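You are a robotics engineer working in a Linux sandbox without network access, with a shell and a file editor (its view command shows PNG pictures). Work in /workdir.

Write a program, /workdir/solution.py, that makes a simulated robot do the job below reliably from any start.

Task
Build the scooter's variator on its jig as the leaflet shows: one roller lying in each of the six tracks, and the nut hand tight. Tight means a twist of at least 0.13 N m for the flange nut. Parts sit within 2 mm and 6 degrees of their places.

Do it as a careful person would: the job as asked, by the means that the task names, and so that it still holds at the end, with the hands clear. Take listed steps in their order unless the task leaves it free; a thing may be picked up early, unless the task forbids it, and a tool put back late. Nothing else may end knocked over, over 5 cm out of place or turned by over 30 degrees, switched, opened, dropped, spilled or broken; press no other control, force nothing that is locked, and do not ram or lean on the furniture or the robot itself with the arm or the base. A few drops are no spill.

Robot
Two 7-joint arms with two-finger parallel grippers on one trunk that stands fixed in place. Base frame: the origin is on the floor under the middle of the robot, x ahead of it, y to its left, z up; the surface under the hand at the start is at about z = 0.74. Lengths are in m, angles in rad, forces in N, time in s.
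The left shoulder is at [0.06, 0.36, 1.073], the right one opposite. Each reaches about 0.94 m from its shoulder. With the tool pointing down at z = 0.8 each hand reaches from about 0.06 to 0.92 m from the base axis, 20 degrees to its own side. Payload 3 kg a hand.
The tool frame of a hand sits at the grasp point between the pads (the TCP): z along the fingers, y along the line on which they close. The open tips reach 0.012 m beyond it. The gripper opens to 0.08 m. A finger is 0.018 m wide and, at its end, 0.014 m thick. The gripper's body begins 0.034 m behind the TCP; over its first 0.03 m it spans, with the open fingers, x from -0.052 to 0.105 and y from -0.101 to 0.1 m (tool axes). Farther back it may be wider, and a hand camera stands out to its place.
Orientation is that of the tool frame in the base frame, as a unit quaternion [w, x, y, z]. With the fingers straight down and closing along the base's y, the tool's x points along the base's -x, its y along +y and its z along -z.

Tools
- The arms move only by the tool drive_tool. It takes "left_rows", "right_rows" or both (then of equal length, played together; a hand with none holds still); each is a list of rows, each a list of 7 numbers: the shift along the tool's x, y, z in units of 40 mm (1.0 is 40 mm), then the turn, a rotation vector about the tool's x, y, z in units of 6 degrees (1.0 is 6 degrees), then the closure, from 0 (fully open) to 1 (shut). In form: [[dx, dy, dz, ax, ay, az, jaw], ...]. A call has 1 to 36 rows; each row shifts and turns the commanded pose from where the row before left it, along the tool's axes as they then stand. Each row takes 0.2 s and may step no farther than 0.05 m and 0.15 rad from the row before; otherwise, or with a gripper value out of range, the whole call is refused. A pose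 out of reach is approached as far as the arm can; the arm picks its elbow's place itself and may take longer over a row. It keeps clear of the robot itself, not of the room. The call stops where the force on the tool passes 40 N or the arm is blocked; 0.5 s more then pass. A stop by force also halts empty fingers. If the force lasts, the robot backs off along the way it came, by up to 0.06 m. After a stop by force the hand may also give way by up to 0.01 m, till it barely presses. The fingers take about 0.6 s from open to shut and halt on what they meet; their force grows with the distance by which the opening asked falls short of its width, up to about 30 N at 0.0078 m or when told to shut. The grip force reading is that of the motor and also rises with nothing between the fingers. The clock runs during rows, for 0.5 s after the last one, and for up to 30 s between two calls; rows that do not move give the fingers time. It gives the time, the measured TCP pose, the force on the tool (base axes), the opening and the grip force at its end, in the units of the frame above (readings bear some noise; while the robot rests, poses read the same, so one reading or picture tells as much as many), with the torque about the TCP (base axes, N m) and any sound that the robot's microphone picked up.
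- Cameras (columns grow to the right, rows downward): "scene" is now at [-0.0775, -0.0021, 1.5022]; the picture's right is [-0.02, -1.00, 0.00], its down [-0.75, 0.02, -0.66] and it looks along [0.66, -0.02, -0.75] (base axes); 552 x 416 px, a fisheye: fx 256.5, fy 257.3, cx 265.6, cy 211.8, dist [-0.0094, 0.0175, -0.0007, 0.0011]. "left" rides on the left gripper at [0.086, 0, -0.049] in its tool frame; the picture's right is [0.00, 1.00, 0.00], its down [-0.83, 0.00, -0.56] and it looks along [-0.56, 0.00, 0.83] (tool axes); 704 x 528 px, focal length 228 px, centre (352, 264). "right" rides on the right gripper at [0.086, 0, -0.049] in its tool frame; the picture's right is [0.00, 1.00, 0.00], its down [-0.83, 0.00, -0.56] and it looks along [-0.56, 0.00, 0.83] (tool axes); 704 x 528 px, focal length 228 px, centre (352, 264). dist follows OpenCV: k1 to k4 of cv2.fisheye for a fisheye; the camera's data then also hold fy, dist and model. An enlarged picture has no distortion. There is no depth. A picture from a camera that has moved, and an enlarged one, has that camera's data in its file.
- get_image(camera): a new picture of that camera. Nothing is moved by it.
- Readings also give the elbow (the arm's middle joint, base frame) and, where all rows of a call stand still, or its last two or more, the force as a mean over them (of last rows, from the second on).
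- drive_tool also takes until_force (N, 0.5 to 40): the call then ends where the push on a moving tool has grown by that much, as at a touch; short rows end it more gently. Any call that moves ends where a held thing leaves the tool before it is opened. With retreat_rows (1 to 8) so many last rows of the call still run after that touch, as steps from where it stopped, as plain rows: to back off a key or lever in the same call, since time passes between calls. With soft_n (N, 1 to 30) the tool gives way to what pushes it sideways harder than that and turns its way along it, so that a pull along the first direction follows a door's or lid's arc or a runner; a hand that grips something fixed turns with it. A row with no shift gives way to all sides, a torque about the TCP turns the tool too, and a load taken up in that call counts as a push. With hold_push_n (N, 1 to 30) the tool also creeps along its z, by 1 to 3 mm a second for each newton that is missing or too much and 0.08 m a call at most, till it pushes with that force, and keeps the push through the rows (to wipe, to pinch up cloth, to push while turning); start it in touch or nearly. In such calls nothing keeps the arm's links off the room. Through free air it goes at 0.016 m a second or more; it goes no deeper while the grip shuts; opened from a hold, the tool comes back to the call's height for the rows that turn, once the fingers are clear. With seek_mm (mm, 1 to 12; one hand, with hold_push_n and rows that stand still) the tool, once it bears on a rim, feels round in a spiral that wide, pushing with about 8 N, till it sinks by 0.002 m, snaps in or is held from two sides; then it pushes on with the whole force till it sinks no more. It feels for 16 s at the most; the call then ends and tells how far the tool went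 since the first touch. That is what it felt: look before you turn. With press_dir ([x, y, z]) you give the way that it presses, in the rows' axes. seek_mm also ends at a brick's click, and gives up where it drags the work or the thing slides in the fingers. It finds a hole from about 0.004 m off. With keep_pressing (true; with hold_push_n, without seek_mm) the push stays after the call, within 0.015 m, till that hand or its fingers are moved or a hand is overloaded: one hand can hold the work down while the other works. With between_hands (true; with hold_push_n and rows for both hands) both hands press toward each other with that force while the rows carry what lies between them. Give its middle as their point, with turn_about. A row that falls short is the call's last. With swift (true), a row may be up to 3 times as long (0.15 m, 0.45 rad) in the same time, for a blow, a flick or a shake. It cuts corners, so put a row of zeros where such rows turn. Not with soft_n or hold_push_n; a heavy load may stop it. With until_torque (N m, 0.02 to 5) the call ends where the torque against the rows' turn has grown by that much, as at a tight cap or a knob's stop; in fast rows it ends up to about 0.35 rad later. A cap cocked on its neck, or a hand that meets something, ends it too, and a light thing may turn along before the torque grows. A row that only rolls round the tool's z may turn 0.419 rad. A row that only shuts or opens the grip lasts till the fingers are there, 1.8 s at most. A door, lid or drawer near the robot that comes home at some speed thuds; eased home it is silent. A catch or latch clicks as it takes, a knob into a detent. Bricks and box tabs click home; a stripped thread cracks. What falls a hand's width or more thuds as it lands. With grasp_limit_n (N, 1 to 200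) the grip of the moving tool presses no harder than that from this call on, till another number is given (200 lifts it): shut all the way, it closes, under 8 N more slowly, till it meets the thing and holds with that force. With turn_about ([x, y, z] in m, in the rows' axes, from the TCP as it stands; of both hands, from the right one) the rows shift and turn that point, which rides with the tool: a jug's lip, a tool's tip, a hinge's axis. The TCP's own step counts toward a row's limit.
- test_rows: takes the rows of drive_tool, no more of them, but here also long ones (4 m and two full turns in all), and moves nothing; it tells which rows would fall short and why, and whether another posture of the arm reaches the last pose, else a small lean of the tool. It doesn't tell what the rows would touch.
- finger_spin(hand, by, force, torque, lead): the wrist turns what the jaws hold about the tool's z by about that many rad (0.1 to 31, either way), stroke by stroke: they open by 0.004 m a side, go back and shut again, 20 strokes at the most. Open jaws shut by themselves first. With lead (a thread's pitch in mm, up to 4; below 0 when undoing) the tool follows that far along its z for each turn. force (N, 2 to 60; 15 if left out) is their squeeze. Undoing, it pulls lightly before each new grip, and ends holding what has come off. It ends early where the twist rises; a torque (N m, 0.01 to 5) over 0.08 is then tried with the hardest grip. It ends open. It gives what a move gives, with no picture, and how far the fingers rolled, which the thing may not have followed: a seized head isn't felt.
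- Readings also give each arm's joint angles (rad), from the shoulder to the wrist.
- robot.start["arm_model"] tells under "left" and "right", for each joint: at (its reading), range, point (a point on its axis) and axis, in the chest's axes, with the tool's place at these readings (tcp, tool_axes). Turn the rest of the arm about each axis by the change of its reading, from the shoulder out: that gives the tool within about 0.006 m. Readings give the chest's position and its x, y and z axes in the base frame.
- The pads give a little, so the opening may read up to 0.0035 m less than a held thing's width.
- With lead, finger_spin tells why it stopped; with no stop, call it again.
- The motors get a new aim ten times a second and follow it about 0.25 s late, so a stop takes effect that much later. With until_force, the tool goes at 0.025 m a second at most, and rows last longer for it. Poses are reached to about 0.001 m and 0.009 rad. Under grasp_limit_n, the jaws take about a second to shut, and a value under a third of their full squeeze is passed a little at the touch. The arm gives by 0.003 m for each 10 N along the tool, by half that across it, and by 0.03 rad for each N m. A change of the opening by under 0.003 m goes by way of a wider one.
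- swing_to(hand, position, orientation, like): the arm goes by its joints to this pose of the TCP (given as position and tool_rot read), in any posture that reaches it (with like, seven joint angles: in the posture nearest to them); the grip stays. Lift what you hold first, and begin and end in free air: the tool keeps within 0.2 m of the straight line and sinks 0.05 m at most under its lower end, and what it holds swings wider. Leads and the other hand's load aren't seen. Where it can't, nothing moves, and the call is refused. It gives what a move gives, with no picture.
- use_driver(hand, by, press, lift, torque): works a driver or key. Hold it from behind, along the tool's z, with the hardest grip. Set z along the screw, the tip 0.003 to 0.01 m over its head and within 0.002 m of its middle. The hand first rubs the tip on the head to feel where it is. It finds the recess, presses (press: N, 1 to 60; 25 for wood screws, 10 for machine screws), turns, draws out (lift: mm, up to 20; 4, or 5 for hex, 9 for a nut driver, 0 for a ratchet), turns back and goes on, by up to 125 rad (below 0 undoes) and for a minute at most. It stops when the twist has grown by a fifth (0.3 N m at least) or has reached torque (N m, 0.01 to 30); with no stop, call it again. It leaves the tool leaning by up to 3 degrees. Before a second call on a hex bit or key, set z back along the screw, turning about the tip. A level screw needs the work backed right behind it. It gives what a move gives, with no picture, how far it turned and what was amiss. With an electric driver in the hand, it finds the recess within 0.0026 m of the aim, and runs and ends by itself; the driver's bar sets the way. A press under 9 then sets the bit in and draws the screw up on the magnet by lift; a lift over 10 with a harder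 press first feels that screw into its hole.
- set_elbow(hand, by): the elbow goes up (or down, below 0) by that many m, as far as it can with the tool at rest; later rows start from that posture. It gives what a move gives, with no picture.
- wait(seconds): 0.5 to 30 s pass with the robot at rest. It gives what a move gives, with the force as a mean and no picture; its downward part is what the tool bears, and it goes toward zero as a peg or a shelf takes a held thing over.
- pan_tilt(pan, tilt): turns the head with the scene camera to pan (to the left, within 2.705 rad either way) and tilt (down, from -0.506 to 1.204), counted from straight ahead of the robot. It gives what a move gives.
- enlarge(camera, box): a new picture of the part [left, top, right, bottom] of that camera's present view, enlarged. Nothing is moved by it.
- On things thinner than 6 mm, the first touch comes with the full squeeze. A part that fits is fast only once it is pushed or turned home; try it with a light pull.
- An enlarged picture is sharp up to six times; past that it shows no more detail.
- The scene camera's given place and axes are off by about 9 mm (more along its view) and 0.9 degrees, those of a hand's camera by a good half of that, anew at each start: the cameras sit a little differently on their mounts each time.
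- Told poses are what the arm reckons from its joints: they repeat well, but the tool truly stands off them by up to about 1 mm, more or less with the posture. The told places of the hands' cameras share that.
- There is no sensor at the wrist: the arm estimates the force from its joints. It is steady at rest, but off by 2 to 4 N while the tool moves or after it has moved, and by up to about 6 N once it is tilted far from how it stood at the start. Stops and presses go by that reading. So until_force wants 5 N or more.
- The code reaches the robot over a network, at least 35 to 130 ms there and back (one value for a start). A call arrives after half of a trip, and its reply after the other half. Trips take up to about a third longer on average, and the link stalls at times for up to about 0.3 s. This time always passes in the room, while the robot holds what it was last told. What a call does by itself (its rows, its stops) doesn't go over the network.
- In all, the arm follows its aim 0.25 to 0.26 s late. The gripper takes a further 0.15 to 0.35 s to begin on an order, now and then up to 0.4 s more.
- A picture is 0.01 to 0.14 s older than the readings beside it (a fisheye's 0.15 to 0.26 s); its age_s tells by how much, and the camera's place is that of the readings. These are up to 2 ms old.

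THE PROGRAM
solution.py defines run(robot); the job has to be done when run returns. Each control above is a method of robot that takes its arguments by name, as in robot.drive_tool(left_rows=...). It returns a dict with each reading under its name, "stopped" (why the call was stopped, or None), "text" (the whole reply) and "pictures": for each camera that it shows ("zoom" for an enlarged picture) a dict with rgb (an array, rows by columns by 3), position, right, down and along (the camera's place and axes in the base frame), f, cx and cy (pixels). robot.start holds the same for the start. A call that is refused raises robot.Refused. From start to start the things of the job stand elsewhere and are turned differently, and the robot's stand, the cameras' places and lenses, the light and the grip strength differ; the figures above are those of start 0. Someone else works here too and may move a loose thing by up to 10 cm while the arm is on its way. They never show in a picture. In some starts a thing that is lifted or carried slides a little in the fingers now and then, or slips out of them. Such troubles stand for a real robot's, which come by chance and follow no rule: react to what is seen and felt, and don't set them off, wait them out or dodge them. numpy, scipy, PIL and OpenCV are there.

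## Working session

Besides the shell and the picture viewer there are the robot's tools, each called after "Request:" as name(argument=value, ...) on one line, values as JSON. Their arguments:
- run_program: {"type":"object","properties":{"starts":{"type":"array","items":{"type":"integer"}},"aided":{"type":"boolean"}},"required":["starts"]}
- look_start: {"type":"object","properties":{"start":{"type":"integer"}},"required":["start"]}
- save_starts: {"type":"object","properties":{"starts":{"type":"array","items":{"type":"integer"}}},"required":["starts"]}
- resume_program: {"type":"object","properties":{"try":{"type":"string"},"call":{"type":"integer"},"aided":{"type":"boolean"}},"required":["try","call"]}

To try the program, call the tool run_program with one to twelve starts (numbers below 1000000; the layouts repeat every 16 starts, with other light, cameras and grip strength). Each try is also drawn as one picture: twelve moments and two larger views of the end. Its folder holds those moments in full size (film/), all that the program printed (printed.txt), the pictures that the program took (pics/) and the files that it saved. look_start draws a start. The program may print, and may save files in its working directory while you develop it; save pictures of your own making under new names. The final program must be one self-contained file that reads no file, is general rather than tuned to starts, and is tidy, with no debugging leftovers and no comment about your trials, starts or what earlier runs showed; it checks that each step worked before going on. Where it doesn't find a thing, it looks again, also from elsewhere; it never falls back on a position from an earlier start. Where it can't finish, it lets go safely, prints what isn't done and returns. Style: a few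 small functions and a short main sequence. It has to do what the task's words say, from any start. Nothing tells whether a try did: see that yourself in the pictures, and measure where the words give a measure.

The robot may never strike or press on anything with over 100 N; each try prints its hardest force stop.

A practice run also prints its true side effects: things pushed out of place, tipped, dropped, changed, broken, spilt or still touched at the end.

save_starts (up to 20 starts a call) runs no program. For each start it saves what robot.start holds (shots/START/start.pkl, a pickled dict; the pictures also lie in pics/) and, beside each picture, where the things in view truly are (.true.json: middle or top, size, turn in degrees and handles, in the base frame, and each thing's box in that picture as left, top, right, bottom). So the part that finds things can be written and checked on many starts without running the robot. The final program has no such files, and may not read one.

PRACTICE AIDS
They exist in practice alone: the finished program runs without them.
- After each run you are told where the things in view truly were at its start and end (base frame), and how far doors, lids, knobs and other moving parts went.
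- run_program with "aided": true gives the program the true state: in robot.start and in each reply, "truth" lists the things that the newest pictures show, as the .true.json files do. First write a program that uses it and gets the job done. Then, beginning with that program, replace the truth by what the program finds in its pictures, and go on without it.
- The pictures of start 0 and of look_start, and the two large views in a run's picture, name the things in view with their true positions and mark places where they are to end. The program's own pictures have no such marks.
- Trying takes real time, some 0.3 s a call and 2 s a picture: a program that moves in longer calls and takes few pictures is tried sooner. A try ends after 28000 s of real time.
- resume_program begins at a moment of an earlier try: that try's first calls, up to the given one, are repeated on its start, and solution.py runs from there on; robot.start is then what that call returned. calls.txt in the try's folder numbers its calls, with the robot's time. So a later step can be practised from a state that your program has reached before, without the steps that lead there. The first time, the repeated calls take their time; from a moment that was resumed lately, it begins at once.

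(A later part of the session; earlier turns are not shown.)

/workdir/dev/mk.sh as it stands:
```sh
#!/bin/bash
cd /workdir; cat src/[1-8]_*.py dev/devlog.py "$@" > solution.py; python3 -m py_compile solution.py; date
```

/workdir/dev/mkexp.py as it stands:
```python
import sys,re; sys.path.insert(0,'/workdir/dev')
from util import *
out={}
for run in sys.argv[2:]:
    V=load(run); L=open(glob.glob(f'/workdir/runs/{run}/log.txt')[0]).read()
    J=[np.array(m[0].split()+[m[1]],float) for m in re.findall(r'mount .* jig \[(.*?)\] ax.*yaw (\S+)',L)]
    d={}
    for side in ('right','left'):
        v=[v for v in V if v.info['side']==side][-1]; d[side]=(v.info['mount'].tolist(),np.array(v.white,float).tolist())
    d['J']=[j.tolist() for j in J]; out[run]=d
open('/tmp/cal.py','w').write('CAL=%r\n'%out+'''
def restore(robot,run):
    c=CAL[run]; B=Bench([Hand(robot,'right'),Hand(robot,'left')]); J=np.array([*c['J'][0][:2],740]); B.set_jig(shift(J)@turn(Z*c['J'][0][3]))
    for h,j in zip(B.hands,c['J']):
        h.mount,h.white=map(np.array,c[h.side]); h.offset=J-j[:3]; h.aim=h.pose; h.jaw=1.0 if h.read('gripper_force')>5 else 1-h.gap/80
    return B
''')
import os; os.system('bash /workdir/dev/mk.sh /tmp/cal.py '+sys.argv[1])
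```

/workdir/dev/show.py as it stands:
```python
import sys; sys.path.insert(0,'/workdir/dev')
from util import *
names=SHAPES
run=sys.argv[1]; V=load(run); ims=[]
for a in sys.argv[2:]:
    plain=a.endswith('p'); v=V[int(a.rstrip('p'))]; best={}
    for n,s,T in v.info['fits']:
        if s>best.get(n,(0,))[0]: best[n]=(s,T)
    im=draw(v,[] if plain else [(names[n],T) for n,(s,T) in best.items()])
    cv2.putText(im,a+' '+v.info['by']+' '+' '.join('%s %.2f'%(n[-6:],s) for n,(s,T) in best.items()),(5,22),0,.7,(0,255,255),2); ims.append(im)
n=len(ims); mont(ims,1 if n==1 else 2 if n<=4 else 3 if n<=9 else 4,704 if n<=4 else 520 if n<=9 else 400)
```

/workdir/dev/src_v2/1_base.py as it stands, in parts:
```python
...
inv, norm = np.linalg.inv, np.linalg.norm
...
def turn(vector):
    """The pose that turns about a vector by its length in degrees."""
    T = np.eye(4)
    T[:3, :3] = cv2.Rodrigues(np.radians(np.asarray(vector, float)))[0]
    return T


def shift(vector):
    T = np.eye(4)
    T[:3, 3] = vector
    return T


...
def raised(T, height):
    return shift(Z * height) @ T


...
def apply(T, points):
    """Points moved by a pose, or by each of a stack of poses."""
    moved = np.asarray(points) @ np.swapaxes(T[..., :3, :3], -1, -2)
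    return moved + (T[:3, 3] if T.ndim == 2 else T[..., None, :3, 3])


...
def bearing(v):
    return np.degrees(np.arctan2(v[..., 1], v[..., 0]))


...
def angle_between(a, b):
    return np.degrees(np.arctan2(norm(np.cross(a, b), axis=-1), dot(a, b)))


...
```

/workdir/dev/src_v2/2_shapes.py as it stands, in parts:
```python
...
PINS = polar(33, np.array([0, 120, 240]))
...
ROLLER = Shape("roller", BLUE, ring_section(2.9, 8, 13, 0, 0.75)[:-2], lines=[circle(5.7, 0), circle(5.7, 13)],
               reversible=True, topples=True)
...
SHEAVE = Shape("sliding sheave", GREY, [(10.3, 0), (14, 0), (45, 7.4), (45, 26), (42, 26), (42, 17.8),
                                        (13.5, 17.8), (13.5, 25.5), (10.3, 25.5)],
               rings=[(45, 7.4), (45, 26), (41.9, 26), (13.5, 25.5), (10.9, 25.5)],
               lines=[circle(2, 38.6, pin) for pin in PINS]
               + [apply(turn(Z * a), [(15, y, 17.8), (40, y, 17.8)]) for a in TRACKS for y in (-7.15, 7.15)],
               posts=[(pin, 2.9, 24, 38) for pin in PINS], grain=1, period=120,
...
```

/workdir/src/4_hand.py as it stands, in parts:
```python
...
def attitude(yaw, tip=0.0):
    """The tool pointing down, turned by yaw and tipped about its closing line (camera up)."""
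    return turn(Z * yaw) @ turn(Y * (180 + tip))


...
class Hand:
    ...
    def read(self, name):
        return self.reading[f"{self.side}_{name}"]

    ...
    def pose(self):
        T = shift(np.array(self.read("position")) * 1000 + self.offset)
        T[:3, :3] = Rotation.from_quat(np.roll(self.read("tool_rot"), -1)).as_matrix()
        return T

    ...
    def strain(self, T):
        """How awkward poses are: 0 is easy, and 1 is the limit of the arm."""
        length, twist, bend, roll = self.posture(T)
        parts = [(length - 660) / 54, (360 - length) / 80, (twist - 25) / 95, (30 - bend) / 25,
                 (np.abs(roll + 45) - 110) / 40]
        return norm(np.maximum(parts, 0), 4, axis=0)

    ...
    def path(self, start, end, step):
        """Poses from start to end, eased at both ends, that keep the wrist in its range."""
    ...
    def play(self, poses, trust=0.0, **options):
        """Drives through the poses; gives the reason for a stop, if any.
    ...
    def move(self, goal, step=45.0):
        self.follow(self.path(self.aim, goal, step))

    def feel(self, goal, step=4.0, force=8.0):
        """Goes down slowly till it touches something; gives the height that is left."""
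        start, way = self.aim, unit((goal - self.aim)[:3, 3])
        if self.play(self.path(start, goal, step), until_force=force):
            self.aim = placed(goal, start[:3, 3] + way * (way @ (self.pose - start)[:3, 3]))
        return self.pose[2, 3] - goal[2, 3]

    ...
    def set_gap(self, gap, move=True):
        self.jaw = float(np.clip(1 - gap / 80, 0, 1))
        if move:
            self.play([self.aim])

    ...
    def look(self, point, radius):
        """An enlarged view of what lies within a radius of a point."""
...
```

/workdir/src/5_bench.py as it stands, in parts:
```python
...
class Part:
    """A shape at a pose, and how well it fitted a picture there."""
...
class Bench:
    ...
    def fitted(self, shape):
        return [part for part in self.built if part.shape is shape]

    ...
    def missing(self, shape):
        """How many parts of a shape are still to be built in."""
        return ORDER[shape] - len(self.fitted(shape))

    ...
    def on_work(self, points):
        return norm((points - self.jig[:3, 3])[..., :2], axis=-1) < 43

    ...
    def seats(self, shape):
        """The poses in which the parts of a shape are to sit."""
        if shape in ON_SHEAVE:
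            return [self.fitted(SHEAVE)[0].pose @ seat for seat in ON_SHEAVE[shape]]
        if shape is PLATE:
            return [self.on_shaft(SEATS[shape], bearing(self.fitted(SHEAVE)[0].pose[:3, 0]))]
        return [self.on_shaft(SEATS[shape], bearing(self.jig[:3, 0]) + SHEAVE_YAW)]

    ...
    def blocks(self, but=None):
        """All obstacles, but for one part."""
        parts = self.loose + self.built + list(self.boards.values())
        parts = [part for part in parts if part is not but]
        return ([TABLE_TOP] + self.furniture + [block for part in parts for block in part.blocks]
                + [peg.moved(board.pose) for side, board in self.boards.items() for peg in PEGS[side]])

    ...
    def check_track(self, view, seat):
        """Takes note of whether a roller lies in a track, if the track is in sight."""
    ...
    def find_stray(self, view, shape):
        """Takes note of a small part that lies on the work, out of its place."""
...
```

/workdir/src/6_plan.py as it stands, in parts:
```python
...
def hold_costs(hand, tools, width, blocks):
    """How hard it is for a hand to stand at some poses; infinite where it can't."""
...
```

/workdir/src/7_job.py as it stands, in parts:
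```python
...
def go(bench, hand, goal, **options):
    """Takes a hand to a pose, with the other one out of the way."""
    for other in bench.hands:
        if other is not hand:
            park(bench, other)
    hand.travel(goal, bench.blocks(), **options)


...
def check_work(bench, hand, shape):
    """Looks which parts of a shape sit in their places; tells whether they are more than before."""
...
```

```bash
cd /workdir; cat > dev/x4.py <<'EOF'
def yawed_pinch(B,p,h,most):
    S=B.fitted(SHEAVE)[0].pose; ax=p.pose[:3,2]*np.sign(p.pose[2,2]); c=p.middle+ax*5
    across=bearing(ax)   # tool x along the axis' bearing => closing line across the barrel
    C=[(phi,zt,x,f) for phi in range(-60,61,5) for zt in np.arange(22,28.1,.5) for x in (-5,-2.5,0,2.5,5) for f in (0,180) if abs(phi)>=most]
    tools=np.array([shift((*c[:2],S[2,3]+zt+12))@attitude(across+f+phi)@shift((-x,0,0)) for phi,zt,x,f in C])
    costs=hold_costs(h,tools,13,B.blocks(p))*.5+np.array([abs(phi)/5+zt+abs(x)/3 for phi,zt,x,f in C])
    k=costs.argmin(); _EV.append('pinch %s cost %.1f'%(C[k],costs[k])); T=tools[k]
    h.set_gap(21,move=False); go(B,h,raised(T,25)); left=h.feel(T); h.look(p.middle,25); h.set_gap(0); g=h.gap; h.look(p.middle,25)
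    h.play(h.path(h.aim,raised(h.aim,20),4)); h.look(p.middle+Z*20,25); _EV.append('left %.1f gap %.1f -> %.1f'%(left,g,h.gap))
    return h.gap>8

def roller_test(robot, run, S, variants):
    B=restore(robot,run); B.built=[Part(SHEAVE,shift(S[:3])@turn(Z*S[3]))]; h=B.hands[0]
    view=h.look(apply(B.jig,Z*72),52)
    for seat in B.seats(ROLLER): B.check_track(view,seat)
    B.find_stray(view,ROLLER)
    for v in variants+[None]:
        strays=[p for p in B.loose if B.on_work(p.middle)]; S=B.fitted(SHEAVE)[0].pose
        _EV.append('\nmissing %d yaw %.0f strays %s'%(B.missing(ROLLER),bearing(S[:3,0]),['r%.1f a%.0f z%.1f tilt %.0f'%(norm((p.middle-S[:3,3])[:2]),bearing(apply(inv(S),p.middle)),(p.middle-S[:3,3])[2],90-angle_between(p.pose[:3,2]*np.sign(p.pose[2,2]),Z)) for p in strays]))
        if not strays or v is None: break
        if yawed_pinch(B,strays[0],h,v): _EV.append('LIFTED'); break
        if check_work(B,h,ROLLER): _EV.append('SEATED'); break

def body(robot):
    t=robot.start['time']
    if t<250: roller_test(robot,'018_start47',(765.43,-10.77,789.4,60.9),[0,0,40])
    elif t<320: roller_test(robot,'018_start39',(665.78,39.19,789.4,62.0),[0,0,40])
    elif t<500: roller_test(robot,'018_start40',(715.33,-109.66,789.2,59.4),[0,0,40])
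EOF
python3 dev/mkexp.py dev/x4.py 018_start39 018_start47 018_start40
```

```text
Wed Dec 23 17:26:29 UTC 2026
```

Request:
resume_program(try="018_start39", call=162)

```text
start 39: the program ran to its end; ended at 341 s after 28 calls; force stops 0; side effects: none; picture: runs/026_start39/film.png
truly, at the start (base frame, m): dark shim middle [0.53, 0.415, 0.763], turned -90.0 degrees; steel sleeve middle [0.508, 0.024, 0.754], turned 41.0 degrees; sliding sheave middle [0.63, 0.385, 0.772], turned -90.0 degrees; ramp plate middle [0.626, 0.25, 0.771], turned -90.0 degrees; bright washer middle [0.53, 0.285, 0.763], turned -90.0 degrees; roller weight middle [0.457, 0.07, 0.748], turned -174.0 degrees; roller weight middle [0.475, -0.25, 0.748], turned -59.0 degrees; roller weight middle [0.467, -0.331, 0.748], turned 45.0 degrees; roller weight middle [0.573, -0.326, 0.76], turned -2.0 degrees; roller weight middle [0.67, -0.22, 0.76], turned 1.0 degrees; roller weight middle [0.547, -0.397, 0.748], turned -51.0 degrees; guide bush middle [0.456, -0.179, 0.747], turned 26.0 degrees; guide bush middle [0.62, -0.099, 0.759], turned -14.0 degrees; guide bush middle [0.539, -0.372, 0.759], turned -80.0 degrees; flange nut middle [0.457, 0.305, 0.747], turned -20.0 degrees; roller board middle [0.59, -0.235, 0.749], turned -90.0 degrees
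truly, at the end (base frame, m): steel sleeve middle [0.665, 0.04, 0.803], turned 15.0 degrees; sliding sheave middle [0.665, 0.039, 0.808], turned -105.0 degrees; ramp plate middle [0.626, 0.25, 0.771], turned -90.0 degrees; bright washer middle [0.53, 0.285, 0.763], turned -90.0 degrees; roller weight middle [0.644, 0.034, 0.807], turned -165.0 degrees; roller weight middle [0.67, 0.06, 0.811], turned 88.0 degrees; roller weight middle [0.686, 0.044, 0.807], turned 14.0 degrees; roller weight middle [0.659, 0.018, 0.807], turned 73.0 degrees; guide bush middle [0.456, -0.179, 0.747], turned 26.0 degrees; guide bush middle [0.62, -0.099, 0.759], turned -14.0 degrees; flange nut middle [0.457, 0.305, 0.747], turned -20.0 degrees; variator jig middle [0.665, 0.04, 0.792], turned -90.0 degrees; sheave board middle [0.59, 0.315, 0.753], turned -90.0 degrees; variator leaflet middle [0.932, 0.052, 0.873], turned -91.0 degrees; yellow wiping cloth middle [0.794, 0.341, 0.756], its own corners [[0.754, 0.38, 0.741], [0.84, 0.348, 0.741], [0.736, 0.284, 0.767], [0.687, 0.38, 0.74]], 32% lying open; roller board middle [0.59, -0.235, 0.749], turned -90.0 degrees
sim 341 real 93 cpu 3 
missing 3 yaw 62 strays ['r22.7 a32 z22.8 tilt 52'] pinch (20, np.float64(26.5), 5, 0) cost 33.6 left 0.4 gap 5.5 -> 5.5 
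missing 3 yaw 68 strays ['r21.4 a32 z22.9 tilt 51'] pinch (25, np.float64(26.5), 5, 0) cost 35.0 left 0.5 gap 5.5 -> 4.7 
missing 3 yaw 67 strays ['r23.1 a32 z22.3 tilt 48'] pinch (40, np.float64(27.0), 0, 0) cost 36.4 left 0.3 gap 0.0 -> 0.0 
missing 3 yaw 45 strays ['r21.5 a32 z22.7 tilt 51']
```

```bash
cd /workdir; grep -v "fit check_track\|look" runs/026_start39/log.txt | cut -c1-200 | head -24; python3 dev/show.py 026_start39 1p 2p 3p 5p 6p 7p 9p 10p 11p
```

```text
   0.0 c1      fit find_stray 0 roller 0.65 [660.41  61.64 807.1 ] ax[0.61 0.04 0.79] yaw -26.7
 300.9 c2        r travel<yawed_pinch<roller_test 22 [671.4  63.9 853.2] err [-0.62 -0.2   0.26] 0.3 gap 20.7 F [ 0.5 -0.9 -0.6] Mz 0.00 st 0.00 q 9 -8 55 15 m11  
 302.8 c3        r feel<yawed_pinch<roller_test 7 [672.3  64.2 828.3] err [0.28 0.1  0.36] 0.5 gap 20.7 F [ 1.1 -0.7  0.1] Mz 0.17 st 0.00 q 10 -10 54 16 m11  
 304.2 c5        r set_gap<yawed_pinch<roller_test 1 [671.6  66.8 831.1] err [-0.42  2.7   3.16] 0.3 gap 5.5 F [-0.2  3.2  4.1] Mz 0.02 st 0.00 q 10 -10 54 16 m11  
 306.1 c7        r yawed_pinch<roller_test<body 6 [670.2  65.8 844.4] err [-1.82  1.7  -3.54] 0.2 gap 5.5 F [ 1.2  4.1 -6.1] Mz 0.09 st 0.00 q 10 -10 55 16 m11  
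 310.9 c9        r travel<view_work<check_work 21 [630.5  93.6 893.6] err [-0.35  0.04  0.12] 0.4 gap 44.5 F [ 1.1 -0.7  0.8] Mz 0.01 st 0.03 q 16 -39 70 -61 m-66  
 310.9 c10     fit refit 4 sliding sheave 0.85 [664.34  39.4  789.36] ax[-0. -0.  1.] yaw 67.8
 310.9 c10     fit find_stray 4 roller 0.71 [656.66  59.87 807.21] ax[0.63 0.1  0.77] yaw 15.0
 310.9 c10   CHECK roller False missing 3 [([-17.3, -14.0, 67.5], 1.0), ([2.6, -21.5, 67.6], 1.0), ([16.3, 12.1, 67.6], 1.0)] strays [('roller', [660.7, 60.5, 812.2])]
 316.8 c11       r travel<yawed_pinch<roller_test 21 [668.2  63.1 852.2] err [ 0.19 -0.73 -0.7 ] 0.5 gap 20.5 F [ 1.2  0.6 -0.9] Mz 0.17 st 0.00 q 11 -11 55 6 m1  
 318.7 c12       r feel<yawed_pinch<roller_test 7 [668.5  64.1 828.4] err [0.49 0.27 0.5 ] 0.5 gap 20.5 F [1.  0.5 1.3] Mz 0.07 st 0.00 q 11 -11 53 6 m1  
 319.9 c14       r set_gap<yawed_pinch<roller_test 1 [667.5  66.5 832. ] err [-0.51  2.67  4.1 ] 0.3 gap 5.5 F [-1.   4.5  6.3] Mz 0.07 st 0.00 q 11 -11 53 6 m1  
 321.8 c16       r yawed_pinch<roller_test<body 6 [669.5  62.6 847.3] err [ 1.49 -1.23 -0.6 ] 0.1 gap 4.7 F [ 0.6  0.5 -3.4] Mz 0.01 st 0.00 q 11 -11 55 6 m1  
 326.4 c18       r travel<view_work<check_work 20 [630.7  93.4 892.9] err [-0.15 -0.16 -0.58] 0.3 gap 44.8 F [ 1.5 -1.6 -0.5] Mz 0.00 st 0.03 q 15 -39 69 -62 m-66  
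 326.4 c19     fit refit 8 sliding sheave 0.85 [665.44  40.15 789.4 ] ax[-0. -0.  1.] yaw 66.7
 326.4 c19     fit find_stray 8 roller 0.69 [657.58  62.4  806.87] ax[0.66 0.09 0.75] yaw 14.9
 326.4 c19   CHECK roller False missing 3 [([-16.5, -12.9, 67.6], 1.0), ([3.2, -20.9, 67.4], 1.0), ([17.0, 13.4, 67.7], 1.0)] strays [('roller', [661.9, 63.0, 811.7])]
 331.6 c20       r travel<yawed_pinch<roller_test 18 [665.2  63.2 853.4] err [ 0.02 -0.2  -0.04] 0.2 gap 20.7 F [ 1.6 -0.3  0.9] Mz 0.13 st 0.00 q 13 -12 54 -6 m-13  
 333.5 c21       r feel<yawed_pinch<roller_test 7 [665.   63.3 828.7] err [-0.18 -0.1   0.26] 0.2 gap 20.7 F [1.  0.1 1.3] Mz 0.17 st 0.00 q 13 -13 52 -6 m-13  
 334.7 c23       r set_gap<yawed_pinch<roller_test 1 [665.9  64.7 832.1] err [0.72 1.3  3.66] 0.4 gap 0.0 F [-0.4  1.5  5.4] Mz 0.16 st 0.00 q 13 -13 53 -6 m-13  
 336.6 c25       r yawed_pinch<roller_test<body 6 [665.6  63.2 848.1] err [ 0.42 -0.2  -0.34] 0.2 gap 0.0 F [-1.3  0.  -0.7] Mz 0.14 st 0.00 q 13 -12 54 -6 m-13  
 340.6 c27       r travel<view_work<check_work 17 [630.9  93.8 893.7] err [0.05 0.24 0.22] 0.1 gap 44.6 F [ 0.1 -1.  -0.8] Mz 0.04 st 0.02 q 15 -38 69 -62 m-66  
 340.6 c28     fit refit 12 sliding sheave 0.86 [664.77  38.93 789.35] ax[-0.  0.  1.] yaw 44.5
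 340.6 c28     fit find_stray 12 roller 0.71 [665.9   60.8  806.97] ax[ 0.6  -0.16  0.78] yaw -26.6
```

View /tmp/m.png

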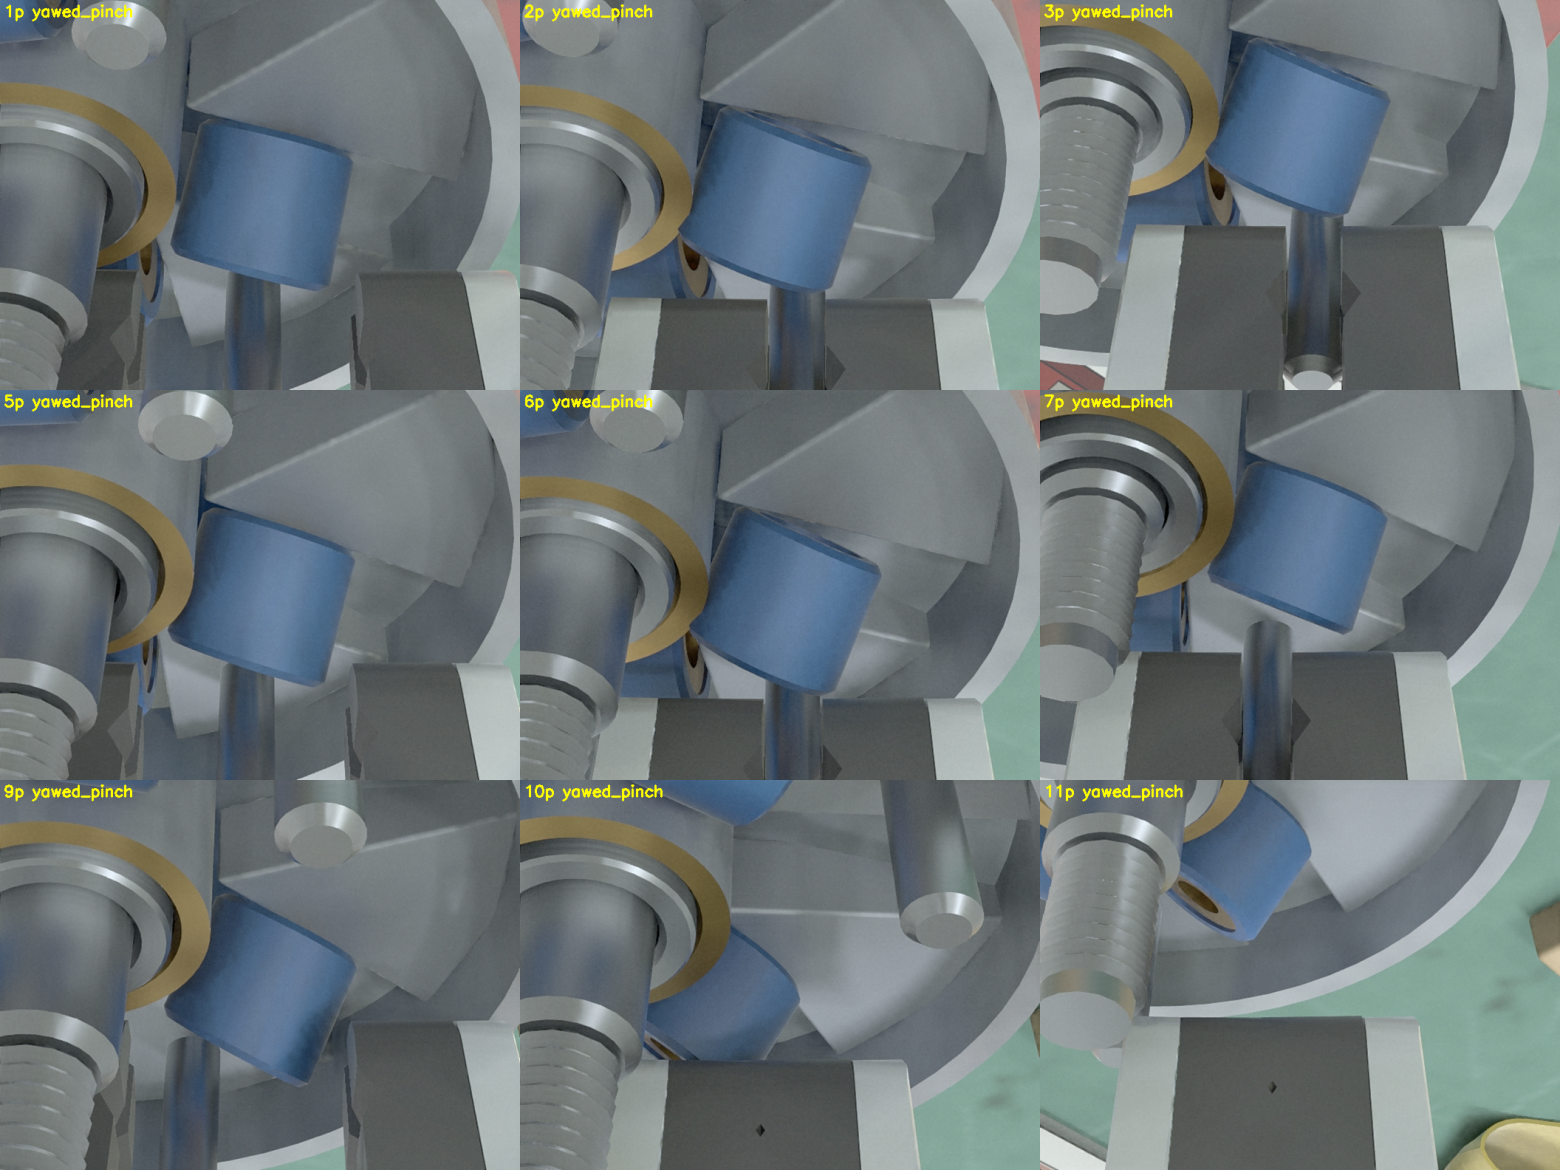

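```bash
cd /workdir; cat > dev/x5.py <<'EOF'
def tip_over(B,p,h,press,lead):
    S=B.fitted(SHEAVE)[0].pose
    points = apply(p.pose, p.shape.points); crest=points[points[:, 2] > points[:, 2].max() - 0.5].mean(axis=0)
    pin=min(apply(S,PINS),key=lambda q:norm((q-crest)[:2]))
    seat=min(B.seats(ROLLER),key=lambda T:norm(apply(T,ROLLER.middle)-p.middle))
    side=seat[:3,2]*np.sign(seat[:3,2]@(pin-crest)); d=side@(pin-crest)
    gap=d+3.9-lead; mid=((crest+pin)/2+side*((lead+d+3.9)/2-d/2))*(1,1,0)+Z*(crest[2]+12)
    tools=np.array([shift(mid)@attitude(bearing(side)+f) for f in (90,-90)]); T=tools[h.strain(tools).argmin()]
    h.set_gap(gap,move=False); go(B,h,raised(T,25)); left=h.feel(raised(T,-press),3,10); h.look(p.middle,25); F=h.read('wrist_force')[2]
    h.set_gap(5.5); g=h.gap; h.look(p.middle,25); z=h.pose[2,3]-T[2,3]; h.set_gap(11)
    h.move(raised(h.aim,30),15); _EV.append('gap %.1f left %.1f F %.1f -> gap %.1f z %.1f'%(gap,left,F,g,z))

def roller_test(robot, run, S, variants):
    B=restore(robot,run); B.built=[Part(SHEAVE,shift(S[:3])@turn(Z*S[3]))]; h=B.hands[0]
    view=h.look(apply(B.jig,Z*72),52)
    for seat in B.seats(ROLLER): B.check_track(view,seat)
    B.find_stray(view,ROLLER)
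    for v in variants+[None]:
        strays=[p for p in B.loose if B.on_work(p.middle)]; S=B.fitted(SHEAVE)[0].pose
        _EV.append('\nmissing %d yaw %.0f strays %s'%(B.missing(ROLLER),bearing(S[:3,0]),['r%.1f a%.0f z%.1f tilt %.0f'%(norm((p.middle-S[:3,3])[:2]),bearing(apply(inv(S),p.middle)),(p.middle-S[:3,3])[2],90-angle_between(p.pose[:3,2]*np.sign(p.pose[2,2]),Z)) for p in strays]))
        if not strays or v is None: break
        tip_over(B,strays[0],h,*v)
        if check_work(B,h,ROLLER): _EV.append('SEATED'); break

def body(robot):
    t=robot.start['time']; V=[(2,3),(3.5,3),(3,-4)]
    if t<250: roller_test(robot,'018_start47',(765.43,-10.77,789.4,60.9),V)
    elif t<320: roller_test(robot,'018_start39',(665.78,39.19,789.4,62.0),V)
    elif t<500: roller_test(robot,'018_start40',(715.33,-109.66,789.2,59.4),V)
EOF
python3 dev/mkexp.py dev/x5.py 018_start39 018_start47 018_start40
```

```text
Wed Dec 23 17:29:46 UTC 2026
```

Request:
resume_program(try="018_start39", call=162)

```text
start 39: the program ran to its end; ended at 332 s after 28 calls; force stops 0; side effects: none; picture: runs/027_start39/film.png
truly, at the start (base frame, m): dark shim middle [0.53, 0.415, 0.763], turned -90.0 degrees; steel sleeve middle [0.508, 0.024, 0.754], turned 41.0 degrees; sliding sheave middle [0.63, 0.385, 0.772], turned -90.0 degrees; ramp plate middle [0.626, 0.25, 0.771], turned -90.0 degrees; bright washer middle [0.53, 0.285, 0.763], turned -90.0 degrees; roller weight middle [0.457, 0.07, 0.748], turned -174.0 degrees; roller weight middle [0.475, -0.25, 0.748], turned -59.0 degrees; roller weight middle [0.467, -0.331, 0.748], turned 45.0 degrees; roller weight middle [0.573, -0.326, 0.76], turned -2.0 degrees; roller weight middle [0.67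, -0.22, 0.76], turned 1.0 degrees; roller weight middle [0.547, -0.397, 0.748], turned -51.0 degrees; guide bush middle [0.456, -0.179, 0.747], turned 26.0 degrees; guide bush middle [0.62, -0.099, 0.759], turned -14.0 degrees; guide bush middle [0.539, -0.372, 0.759], turned -80.0 degrees; flange nut middle [0.457, 0.305, 0.747], turned -20.0 degrees; roller board middle [0.59, -0.235, 0.749], turned -90.0 degrees
truly, at the end (base frame, m): steel sleeve middle [0.665, 0.04, 0.803], turned 72.0 degrees; sliding sheave middle [0.666, 0.039, 0.808], turned -48.0 degrees; ramp plate middle [0.626, 0.25, 0.771], turned -90.0 degrees; bright washer middle [0.53, 0.285, 0.763], turned -90.0 degrees; roller weight middle [0.659, 0.019, 0.807], turned -109.0 degrees; roller weight middle [0.648, 0.058, 0.811], turned 135.0 degrees; roller weight middle [0.672, 0.06, 0.807], turned 74.0 degrees; roller weight middle [0.68, 0.023, 0.807], turned 131.0 degrees; guide bush middle [0.456, -0.179, 0.747], turned 26.0 degrees; guide bush middle [0.62, -0.099, 0.759], turned -14.0 degrees; flange nut middle [0.457, 0.305, 0.747], turned -20.0 degrees; variator jig middle [0.665, 0.04, 0.792], turned -90.0 degrees; sheave board middle [0.59, 0.315, 0.753], turned -90.0 degrees; variator leaflet middle [0.932, 0.052, 0.873], turned -91.0 degrees; yellow wiping cloth middle [0.794, 0.341, 0.756], its own corners [[0.754, 0.38, 0.741], [0.84, 0.348, 0.741], [0.736, 0.284, 0.767], [0.687, 0.38, 0.74]], 32% lying open; roller board middle [0.59, -0.235, 0.749], turned -90.0 degrees
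sim 332 real 70 cpu 3 
missing 3 yaw 62 strays ['r22.7 a32 z22.8 tilt 52'] gap 20.1 left 0.9 F 0.9 -> gap 5.9 z -1.2 
missing 3 yaw 75 strays ['r25.4 a32 z22.1 tilt 49'] gap 19.7 left 2.6 F 2.7 -> gap 6.5 z 1.3 
missing 3 yaw 84 strays ['r27.4 a31 z21.9 tilt 53'] gap 27.2 left 0.1 F 0.0 -> gap 6.3 z 2.0 
missing 3 yaw 102 strays ['r25.8 a31 z21.9 tilt 51']
```

```bash
cd /workdir && wc -l src/* && cat src/1_base.py src/2_shapes.py
```

```text
   98 src/1_base.py
  172 src/2_shapes.py
  199 src/3_vision.py
  222 src/4_hand.py
  231 src/5_bench.py
  186 src/6_plan.py
  425 src/7_job.py
   50 src/8_main.py
 1583 total
"""Builds the scooter's variator on its jig, in the order of the leaflet.

Lengths are in mm and angles in degrees, except where the robot is spoken to.
A pose is a 4 x 4 matrix. A part's frame has its origin in the middle of the
face that is down when it is built in, and its z along its axis.
"""
import contextlib
import functools
import itertools
from typing import NamedTuple

import cv2
import numpy as np
from scipy.optimize import least_squares
from scipy.spatial.transform import Rotation

X, Y, Z = np.eye(3)
inv, norm = np.linalg.inv, np.linalg.norm
TABLE = 740.0


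class Mishap(Exception):
    """A step went wrong, and may be tried again."""


# ------------------------------------------------------------------ geometry

def turn(vector):
    """The pose that turns about a vector by its length in degrees."""
    T = np.eye(4)
    T[:3, :3] = cv2.Rodrigues(np.radians(np.asarray(vector, float)))[0]
    return T


def shift(vector):
    T = np.eye(4)
    T[:3, 3] = vector
    return T


def placed(T, point):
    """T's orientation at another point."""
    return shift(np.asarray(point) - T[:3, 3]) @ T


def raised(T, height):
    return shift(Z * height) @ T


def spun(T, period, step):
    """A pose turned about its own axis in steps, through a period."""
    return [T @ turn(Z * angle) for angle in np.arange(0, max(period, 1), step)]


def apply(T, points):
    """Points moved by a pose, or by each of a stack of poses."""
    moved = np.asarray(points) @ np.swapaxes(T[..., :3, :3], -1, -2)
    return moved + (T[:3, 3] if T.ndim == 2 else T[..., None, :3, 3])


def lattice(xs, ys, zs):
    return np.array(list(itertools.product(xs, ys, zs)), float)


def unit(v):
    return v / np.maximum(norm(v, axis=-1, keepdims=True), 1e-12)


def dot(a, b):
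    return (a * b).sum(axis=-1)


def polar(radius, angle, z=0.0):
    a = np.radians(angle)
    return np.stack(np.broadcast_arrays(radius * np.cos(a), radius * np.sin(a), z), -1)


def bearing(v):
    return np.degrees(np.arctan2(v[..., 1], v[..., 0]))


def wrap(angle, period=360.0):
    return (angle + period / 2) % period - period / 2


def angle_between(a, b):
    return np.degrees(np.arctan2(norm(np.cross(a, b), axis=-1), dot(a, b)))


def swing(a, b):
    """The shortest turn that takes direction a to direction b."""
    return turn(unit(np.cross(a, b)) * angle_between(a, b))


def turn_vector(T):
    return np.degrees(Rotation.from_matrix(T[:3, :3]).as_rotvec())


# --------------------------------------------------------------- part shapes

def circle(radius, z, centre=(0, 0, 0), corners=48):
    return polar(radius, np.linspace(0, 360, corners + 1), z) + centre


def rectangle(x0, x1, y, z):
    return np.array([(x0, -y, z), (x1, -y, z), (x1, y, z), (x0, y, z), (x0, -y, z)])


def strokes(lines, spacing):
    """Evenly spaced points on polylines, and the lines' directions there."""
    points, directions = [np.zeros((0, 3))], [np.zeros((0, 3))]
    for line in lines:
        steps = np.diff(np.asarray(line, float), axis=0)
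        ends = np.cumsum(norm(steps, axis=1))
        count = max(1, round(ends[-1] / spacing))
        at = (np.arange(count) + 0.5) * ends[-1] / count
        k = np.searchsorted(ends, at)
        points.append(np.asarray(line)[k + 1] - unit(steps[k]) * (ends[k] - at)[:, None])
        directions.append(unit(steps[k]))
    return np.vstack(points), np.vstack(directions)


class Block(NamedTuple):
    """An obstacle: an upright cylinder, tube or box on the floor of a frame."""
    top: float
    radius: float = 0.0
    bore: float = -np.inf
    half: tuple = (0.0, 0.0)
    frame: np.ndarray = np.eye(4)

    def moved(self, T):
        return self._replace(frame=T @ self.frame)

    @property
    def summit(self):
        x, y, z, foot = self.frame[2]
        return foot + max(z, 0) * self.top + np.hypot(x, y) * (self.radius + norm(self.half))

    def distance(self, points):
        q = apply(inv(self.frame), points)
        x, y = np.abs(q[..., 0]) - self.half[0], np.abs(q[..., 1]) - self.half[1]
        out = np.hypot(np.maximum(x, 0), np.maximum(y, 0)) + np.minimum(np.maximum(x, y), 0)
        return np.maximum(np.maximum(out - self.radius, self.bore - out), np.maximum(q[..., 2] - self.top, -q[..., 2]))


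def box(x0, x1, y0, y1, top):
    return Block(top, half=((x1 - x0) / 2, (y1 - y0) / 2), frame=shift(((x0 + x1) / 2, (y0 + y1) / 2, 0)))


class Shape:
    """A turned body, given by its section (radius, height), and further edges on it.

    rings: the section's corners that show as edges (all if left out);
    posts: upright cylinders (centre, radius, foot, top);
    grain: the size of the features that a search needs;
    period: its symmetry about the axis (0 if round); reversible: alike from both ends;
    topples: it may also be found on its side or its head;
    blocks: the room it takes, beginning with the piece that is gripped.
    """

    def __init__(self, name, tint, section, rings=None, lines=(), posts=(), grain=0.6, period=0,
                 reversible=False, topples=False, blocks=None):
        self.name, self.tint, self.grain, self.period = name, np.array(tint), grain, period
        self.radius, self.height = np.max(section, axis=0)
        self.section, self.middle = np.array(section), Z * self.height / 2
        self.corners = np.vstack([circle(self.radius, z, corners=8) for z in (0, self.height)])
        self.blocks = blocks or [Block(self.height, self.radius)]
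        rings = section if rings is None else rings
        lines = [circle(r, z) for r, z in rings if r > 0] + list(lines)
        self.points, self.directions = strokes(lines, 2.5 * grain)
        self.posts = list(posts) + [(np.zeros(3), r, z0, z1) for (r, z0), (r1, z1) in zip(rings, rings[1:])
                                    if r == r1 and z1 > z0 + 3]
        solid = np.zeros((round(self.height * 10) + 3, round(self.radius * 10) + 3), np.uint8)
        cv2.fillPoly(solid, [np.round(np.array(section) * 10).astype(np.int32) + (0, 1)], 1)
        self.solid = cv2.erode(solid, np.ones((3, 3))) > 0
        flip = shift(Z * self.height) @ turn(X * 180)
        lying = shift(Z * self.radius) @ turn(Y * 90) @ shift(-self.middle)
        self.likenesses = np.array([T for end in [np.eye(4), flip][:1 + reversible]
                                    for T in spun(end, 360, period or 15)])
        step = 15 if period < 120 else 600 / self.radius / (period / 60)
        self.rests = [spun(np.eye(4), period, step)]
        if topples:
            self.rests.append([turn(Z * a) @ T for a in range(0, 180 if reversible else 360, 15)
                               for T in spun(lying, period, 20)])
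        if topples and not reversible:
            self.rests.append(spun(flip, period, step))

    def resting(self, spot, tilt, yaw):
        """The pose, tilted from upright, in which it stands just over a spot."""
        T = turn(Z * yaw) @ turn(Y * tilt) @ shift(-self.middle)
        lowest = (self.section @ (-abs(T[2, 0]), T[2, 2])).min() + T[2, 3]
        return shift(spot + Z * (0.5 - lowest)) @ T

    def contains(self, points):
        rows, columns = self.solid.shape
        r = np.minimum(np.hypot(points[..., 0], points[..., 1]) * 10 + 0.5, columns - 1)
        z = np.clip(points[..., 2] * 10 + 1.5, 0, rows - 1)
        return self.solid[z.astype(int), r.astype(int)]

    def edges(self, eye):
        """The edge points, and their directions, that show from a point in its frame."""
        points, directions = [self.points], [self.directions]
        for centre, radius, foot, top in self.posts:
            away = np.hypot(*(eye - centre)[:2])
            if away > 1.5 * radius:
                sides = bearing(eye - centre) + np.degrees(np.arccos(radius / away)) * np.array([-1, 1])
                heights = np.arange(foot + self.grain, top, 2 * self.grain)
                points.append(centre + polar(radius, sides[:, None], heights).reshape(-1, 3))
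                directions.append(np.tile(Z, (len(points[-1]), 1)))
        points, directions = np.vstack(points), np.vstack(directions)
        sight = points[:, None] + unit(eye - points)[:, None] * SIGHT_STEPS
        shows = ~self.contains(sight).any(axis=1)
        return points[shows], directions[shows]


def ring_section(inner, outer, height, bevel_in, bevel_out):
    return [(inner + bevel_in, 0), (outer - bevel_out, 0), (outer, bevel_out),
            (outer, height - bevel_out), (outer - bevel_out, height), (inner + bevel_in, height),
            (inner, height - bevel_in), (inner, bevel_in)]


def plate_outline():
    angles = np.arange(0, 361, 4)
    radii = np.interp(np.abs(wrap(angles, 120)), [0, 22, 28, 36, 44, 52, 60],
                      [42.5, 42.5, 41, 36.7, 33, 30.5, 29.6])
    return polar(radii, angles, 2)


SIGHT_STEPS = np.geomspace(0.3, 40, 14)[:, None]
PINS = polar(33, np.array([0, 120, 240]))
TRACKS = np.arange(30, 360, 60)

# Tints: how much redder than blue, how much greener than both, and the leeway in each.
GREY, BLUE, YELLOW = (-0.1, -0.02, 0.22, 0.09), (-0.87, -0.02, 0.35, 0.15), (0.69, 0.21, 0.2, 0.1)
WOOD, RED = (0.36, 0.04, 0.15, 0.1), (0.7, -0.31, 0.45, 0.22)

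SHIM = Shape("dark shim", GREY, ring_section(7, 13.5, 2, 0.35, 0.4), reversible=True)
WASHER = Shape("bright washer", GREY, ring_section(5.4, 11, 2.5, 0.4, 0.4), reversible=True)
SLEEVE = Shape("steel sleeve", GREY, ring_section(6.7, 10, 28, 0.8, 0.42), reversible=True, topples=True)
ROLLER = Shape("roller", BLUE, ring_section(2.9, 8, 13, 0, 0.75)[:-2], lines=[circle(5.7, 0), circle(5.7, 13)],
               reversible=True, topples=True)
BUSH = Shape("guide bush", GREY, [(3.7, 0), (4.45, 0), (4.9, 0.45), (4.9, 5.45), (7.75, 5.45), (7.75, 14.6),
                                  (7.35, 15), (3.7, 15), (3.15, 14.45), (3.15, 0.55)], topples=True)
NUT = Shape("flange nut", GREY, [(5.3, 0), (11.5, 0), (11.5, 1.6), (9.5, 1.6), (9.5, 14), (5.3, 14)],
            rings=[(5.25, 0), (11.5, 0.33), (11.5, 1.57), (5.27, 14)],
            lines=[circle(10.97, 14, corners=6)] + [polar(10.97, a, np.array([2, 14])) for a in range(0, 360, 60)],
            period=60, topples=True, blocks=[Block(14, 11), Block(1.6, 11.5)])
PLATE = Shape("ramp plate", YELLOW, [(6.8, 0), (29, 0), (29, 2), (12.8, 2), (12.8, 12.3), (7.6, 12.7), (6.8, 11.8)],
              rings=[(12.8, 2.1), (12.8, 12.3), (7.6, 12.7), (6.8, 11.8)],
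              lines=[plate_outline()] + [circle(5.3, 2, pin) for pin in PINS],
              grain=1, period=120, blocks=[Block(12.7, 12.8), Block(2, 42.5)])
SHEAVE = Shape("sliding sheave", GREY, [(10.3, 0), (14, 0), (45, 7.4), (45, 26), (42, 26), (42, 17.8),
                                        (13.5, 17.8), (13.5, 25.5), (10.3, 25.5)],
               rings=[(45, 7.4), (45, 26), (41.9, 26), (13.5, 25.5), (10.9, 25.5)],
               lines=[circle(2, 38.6, pin) for pin in PINS]
               + [apply(turn(Z * a), [(15, y, 17.8), (40, y, 17.8)]) for a in TRACKS for y in (-7.15, 7.15)],
               posts=[(pin, 2.9, 24, 38) for pin in PINS], grain=1, period=120,
               blocks=[Block(25.5, 13.5), Block(17.8, 45), Block(26, 45, 42)]
               + [Block(38.6, 2.9, frame=shift(pin)) for pin in PINS])
PIN = Shape("pin", GREY, [(0, 29), (2.9, 29), (2.9, 37.7), (2, 38.6), (0, 38.6)])
JIG = Shape("jig", RED, [(0, 36), (45, 36), (45, 39), (6.4, 48.5), (6.4, 88.5), (5, 90), (5, 102.5),
                         (4, 102.5), (4, 104.5), (0, 104.5)],
            rings=[(45, 39), (4, 104.5)], posts=[(np.zeros(3), 6.4, 50, 88)],
            lines=[rectangle(-70.6, -57.3, 50.1, 14.2), circle(4, 104.5), circle(4, 104.5)]
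            + [circle(4.5, 16.2, (x, y, 0)) for x in (-63, 63) for y in (-78.1, 78.1)], grain=1.2, period=360,
            blocks=[box(-75, 75, -90, 90, 14.2), Block(47, 47), Block(89, 6.4), Block(104.5, 5)])
BOARD = Shape("board", WOOD, [(0, 0), (100, 0), (100, 12), (0, 12)], rings=[], lines=[rectangle(-100, 100, 140, 12)],
              grain=2.5, period=180, blocks=[box(-100, 100, -140, 140, 12)])
```

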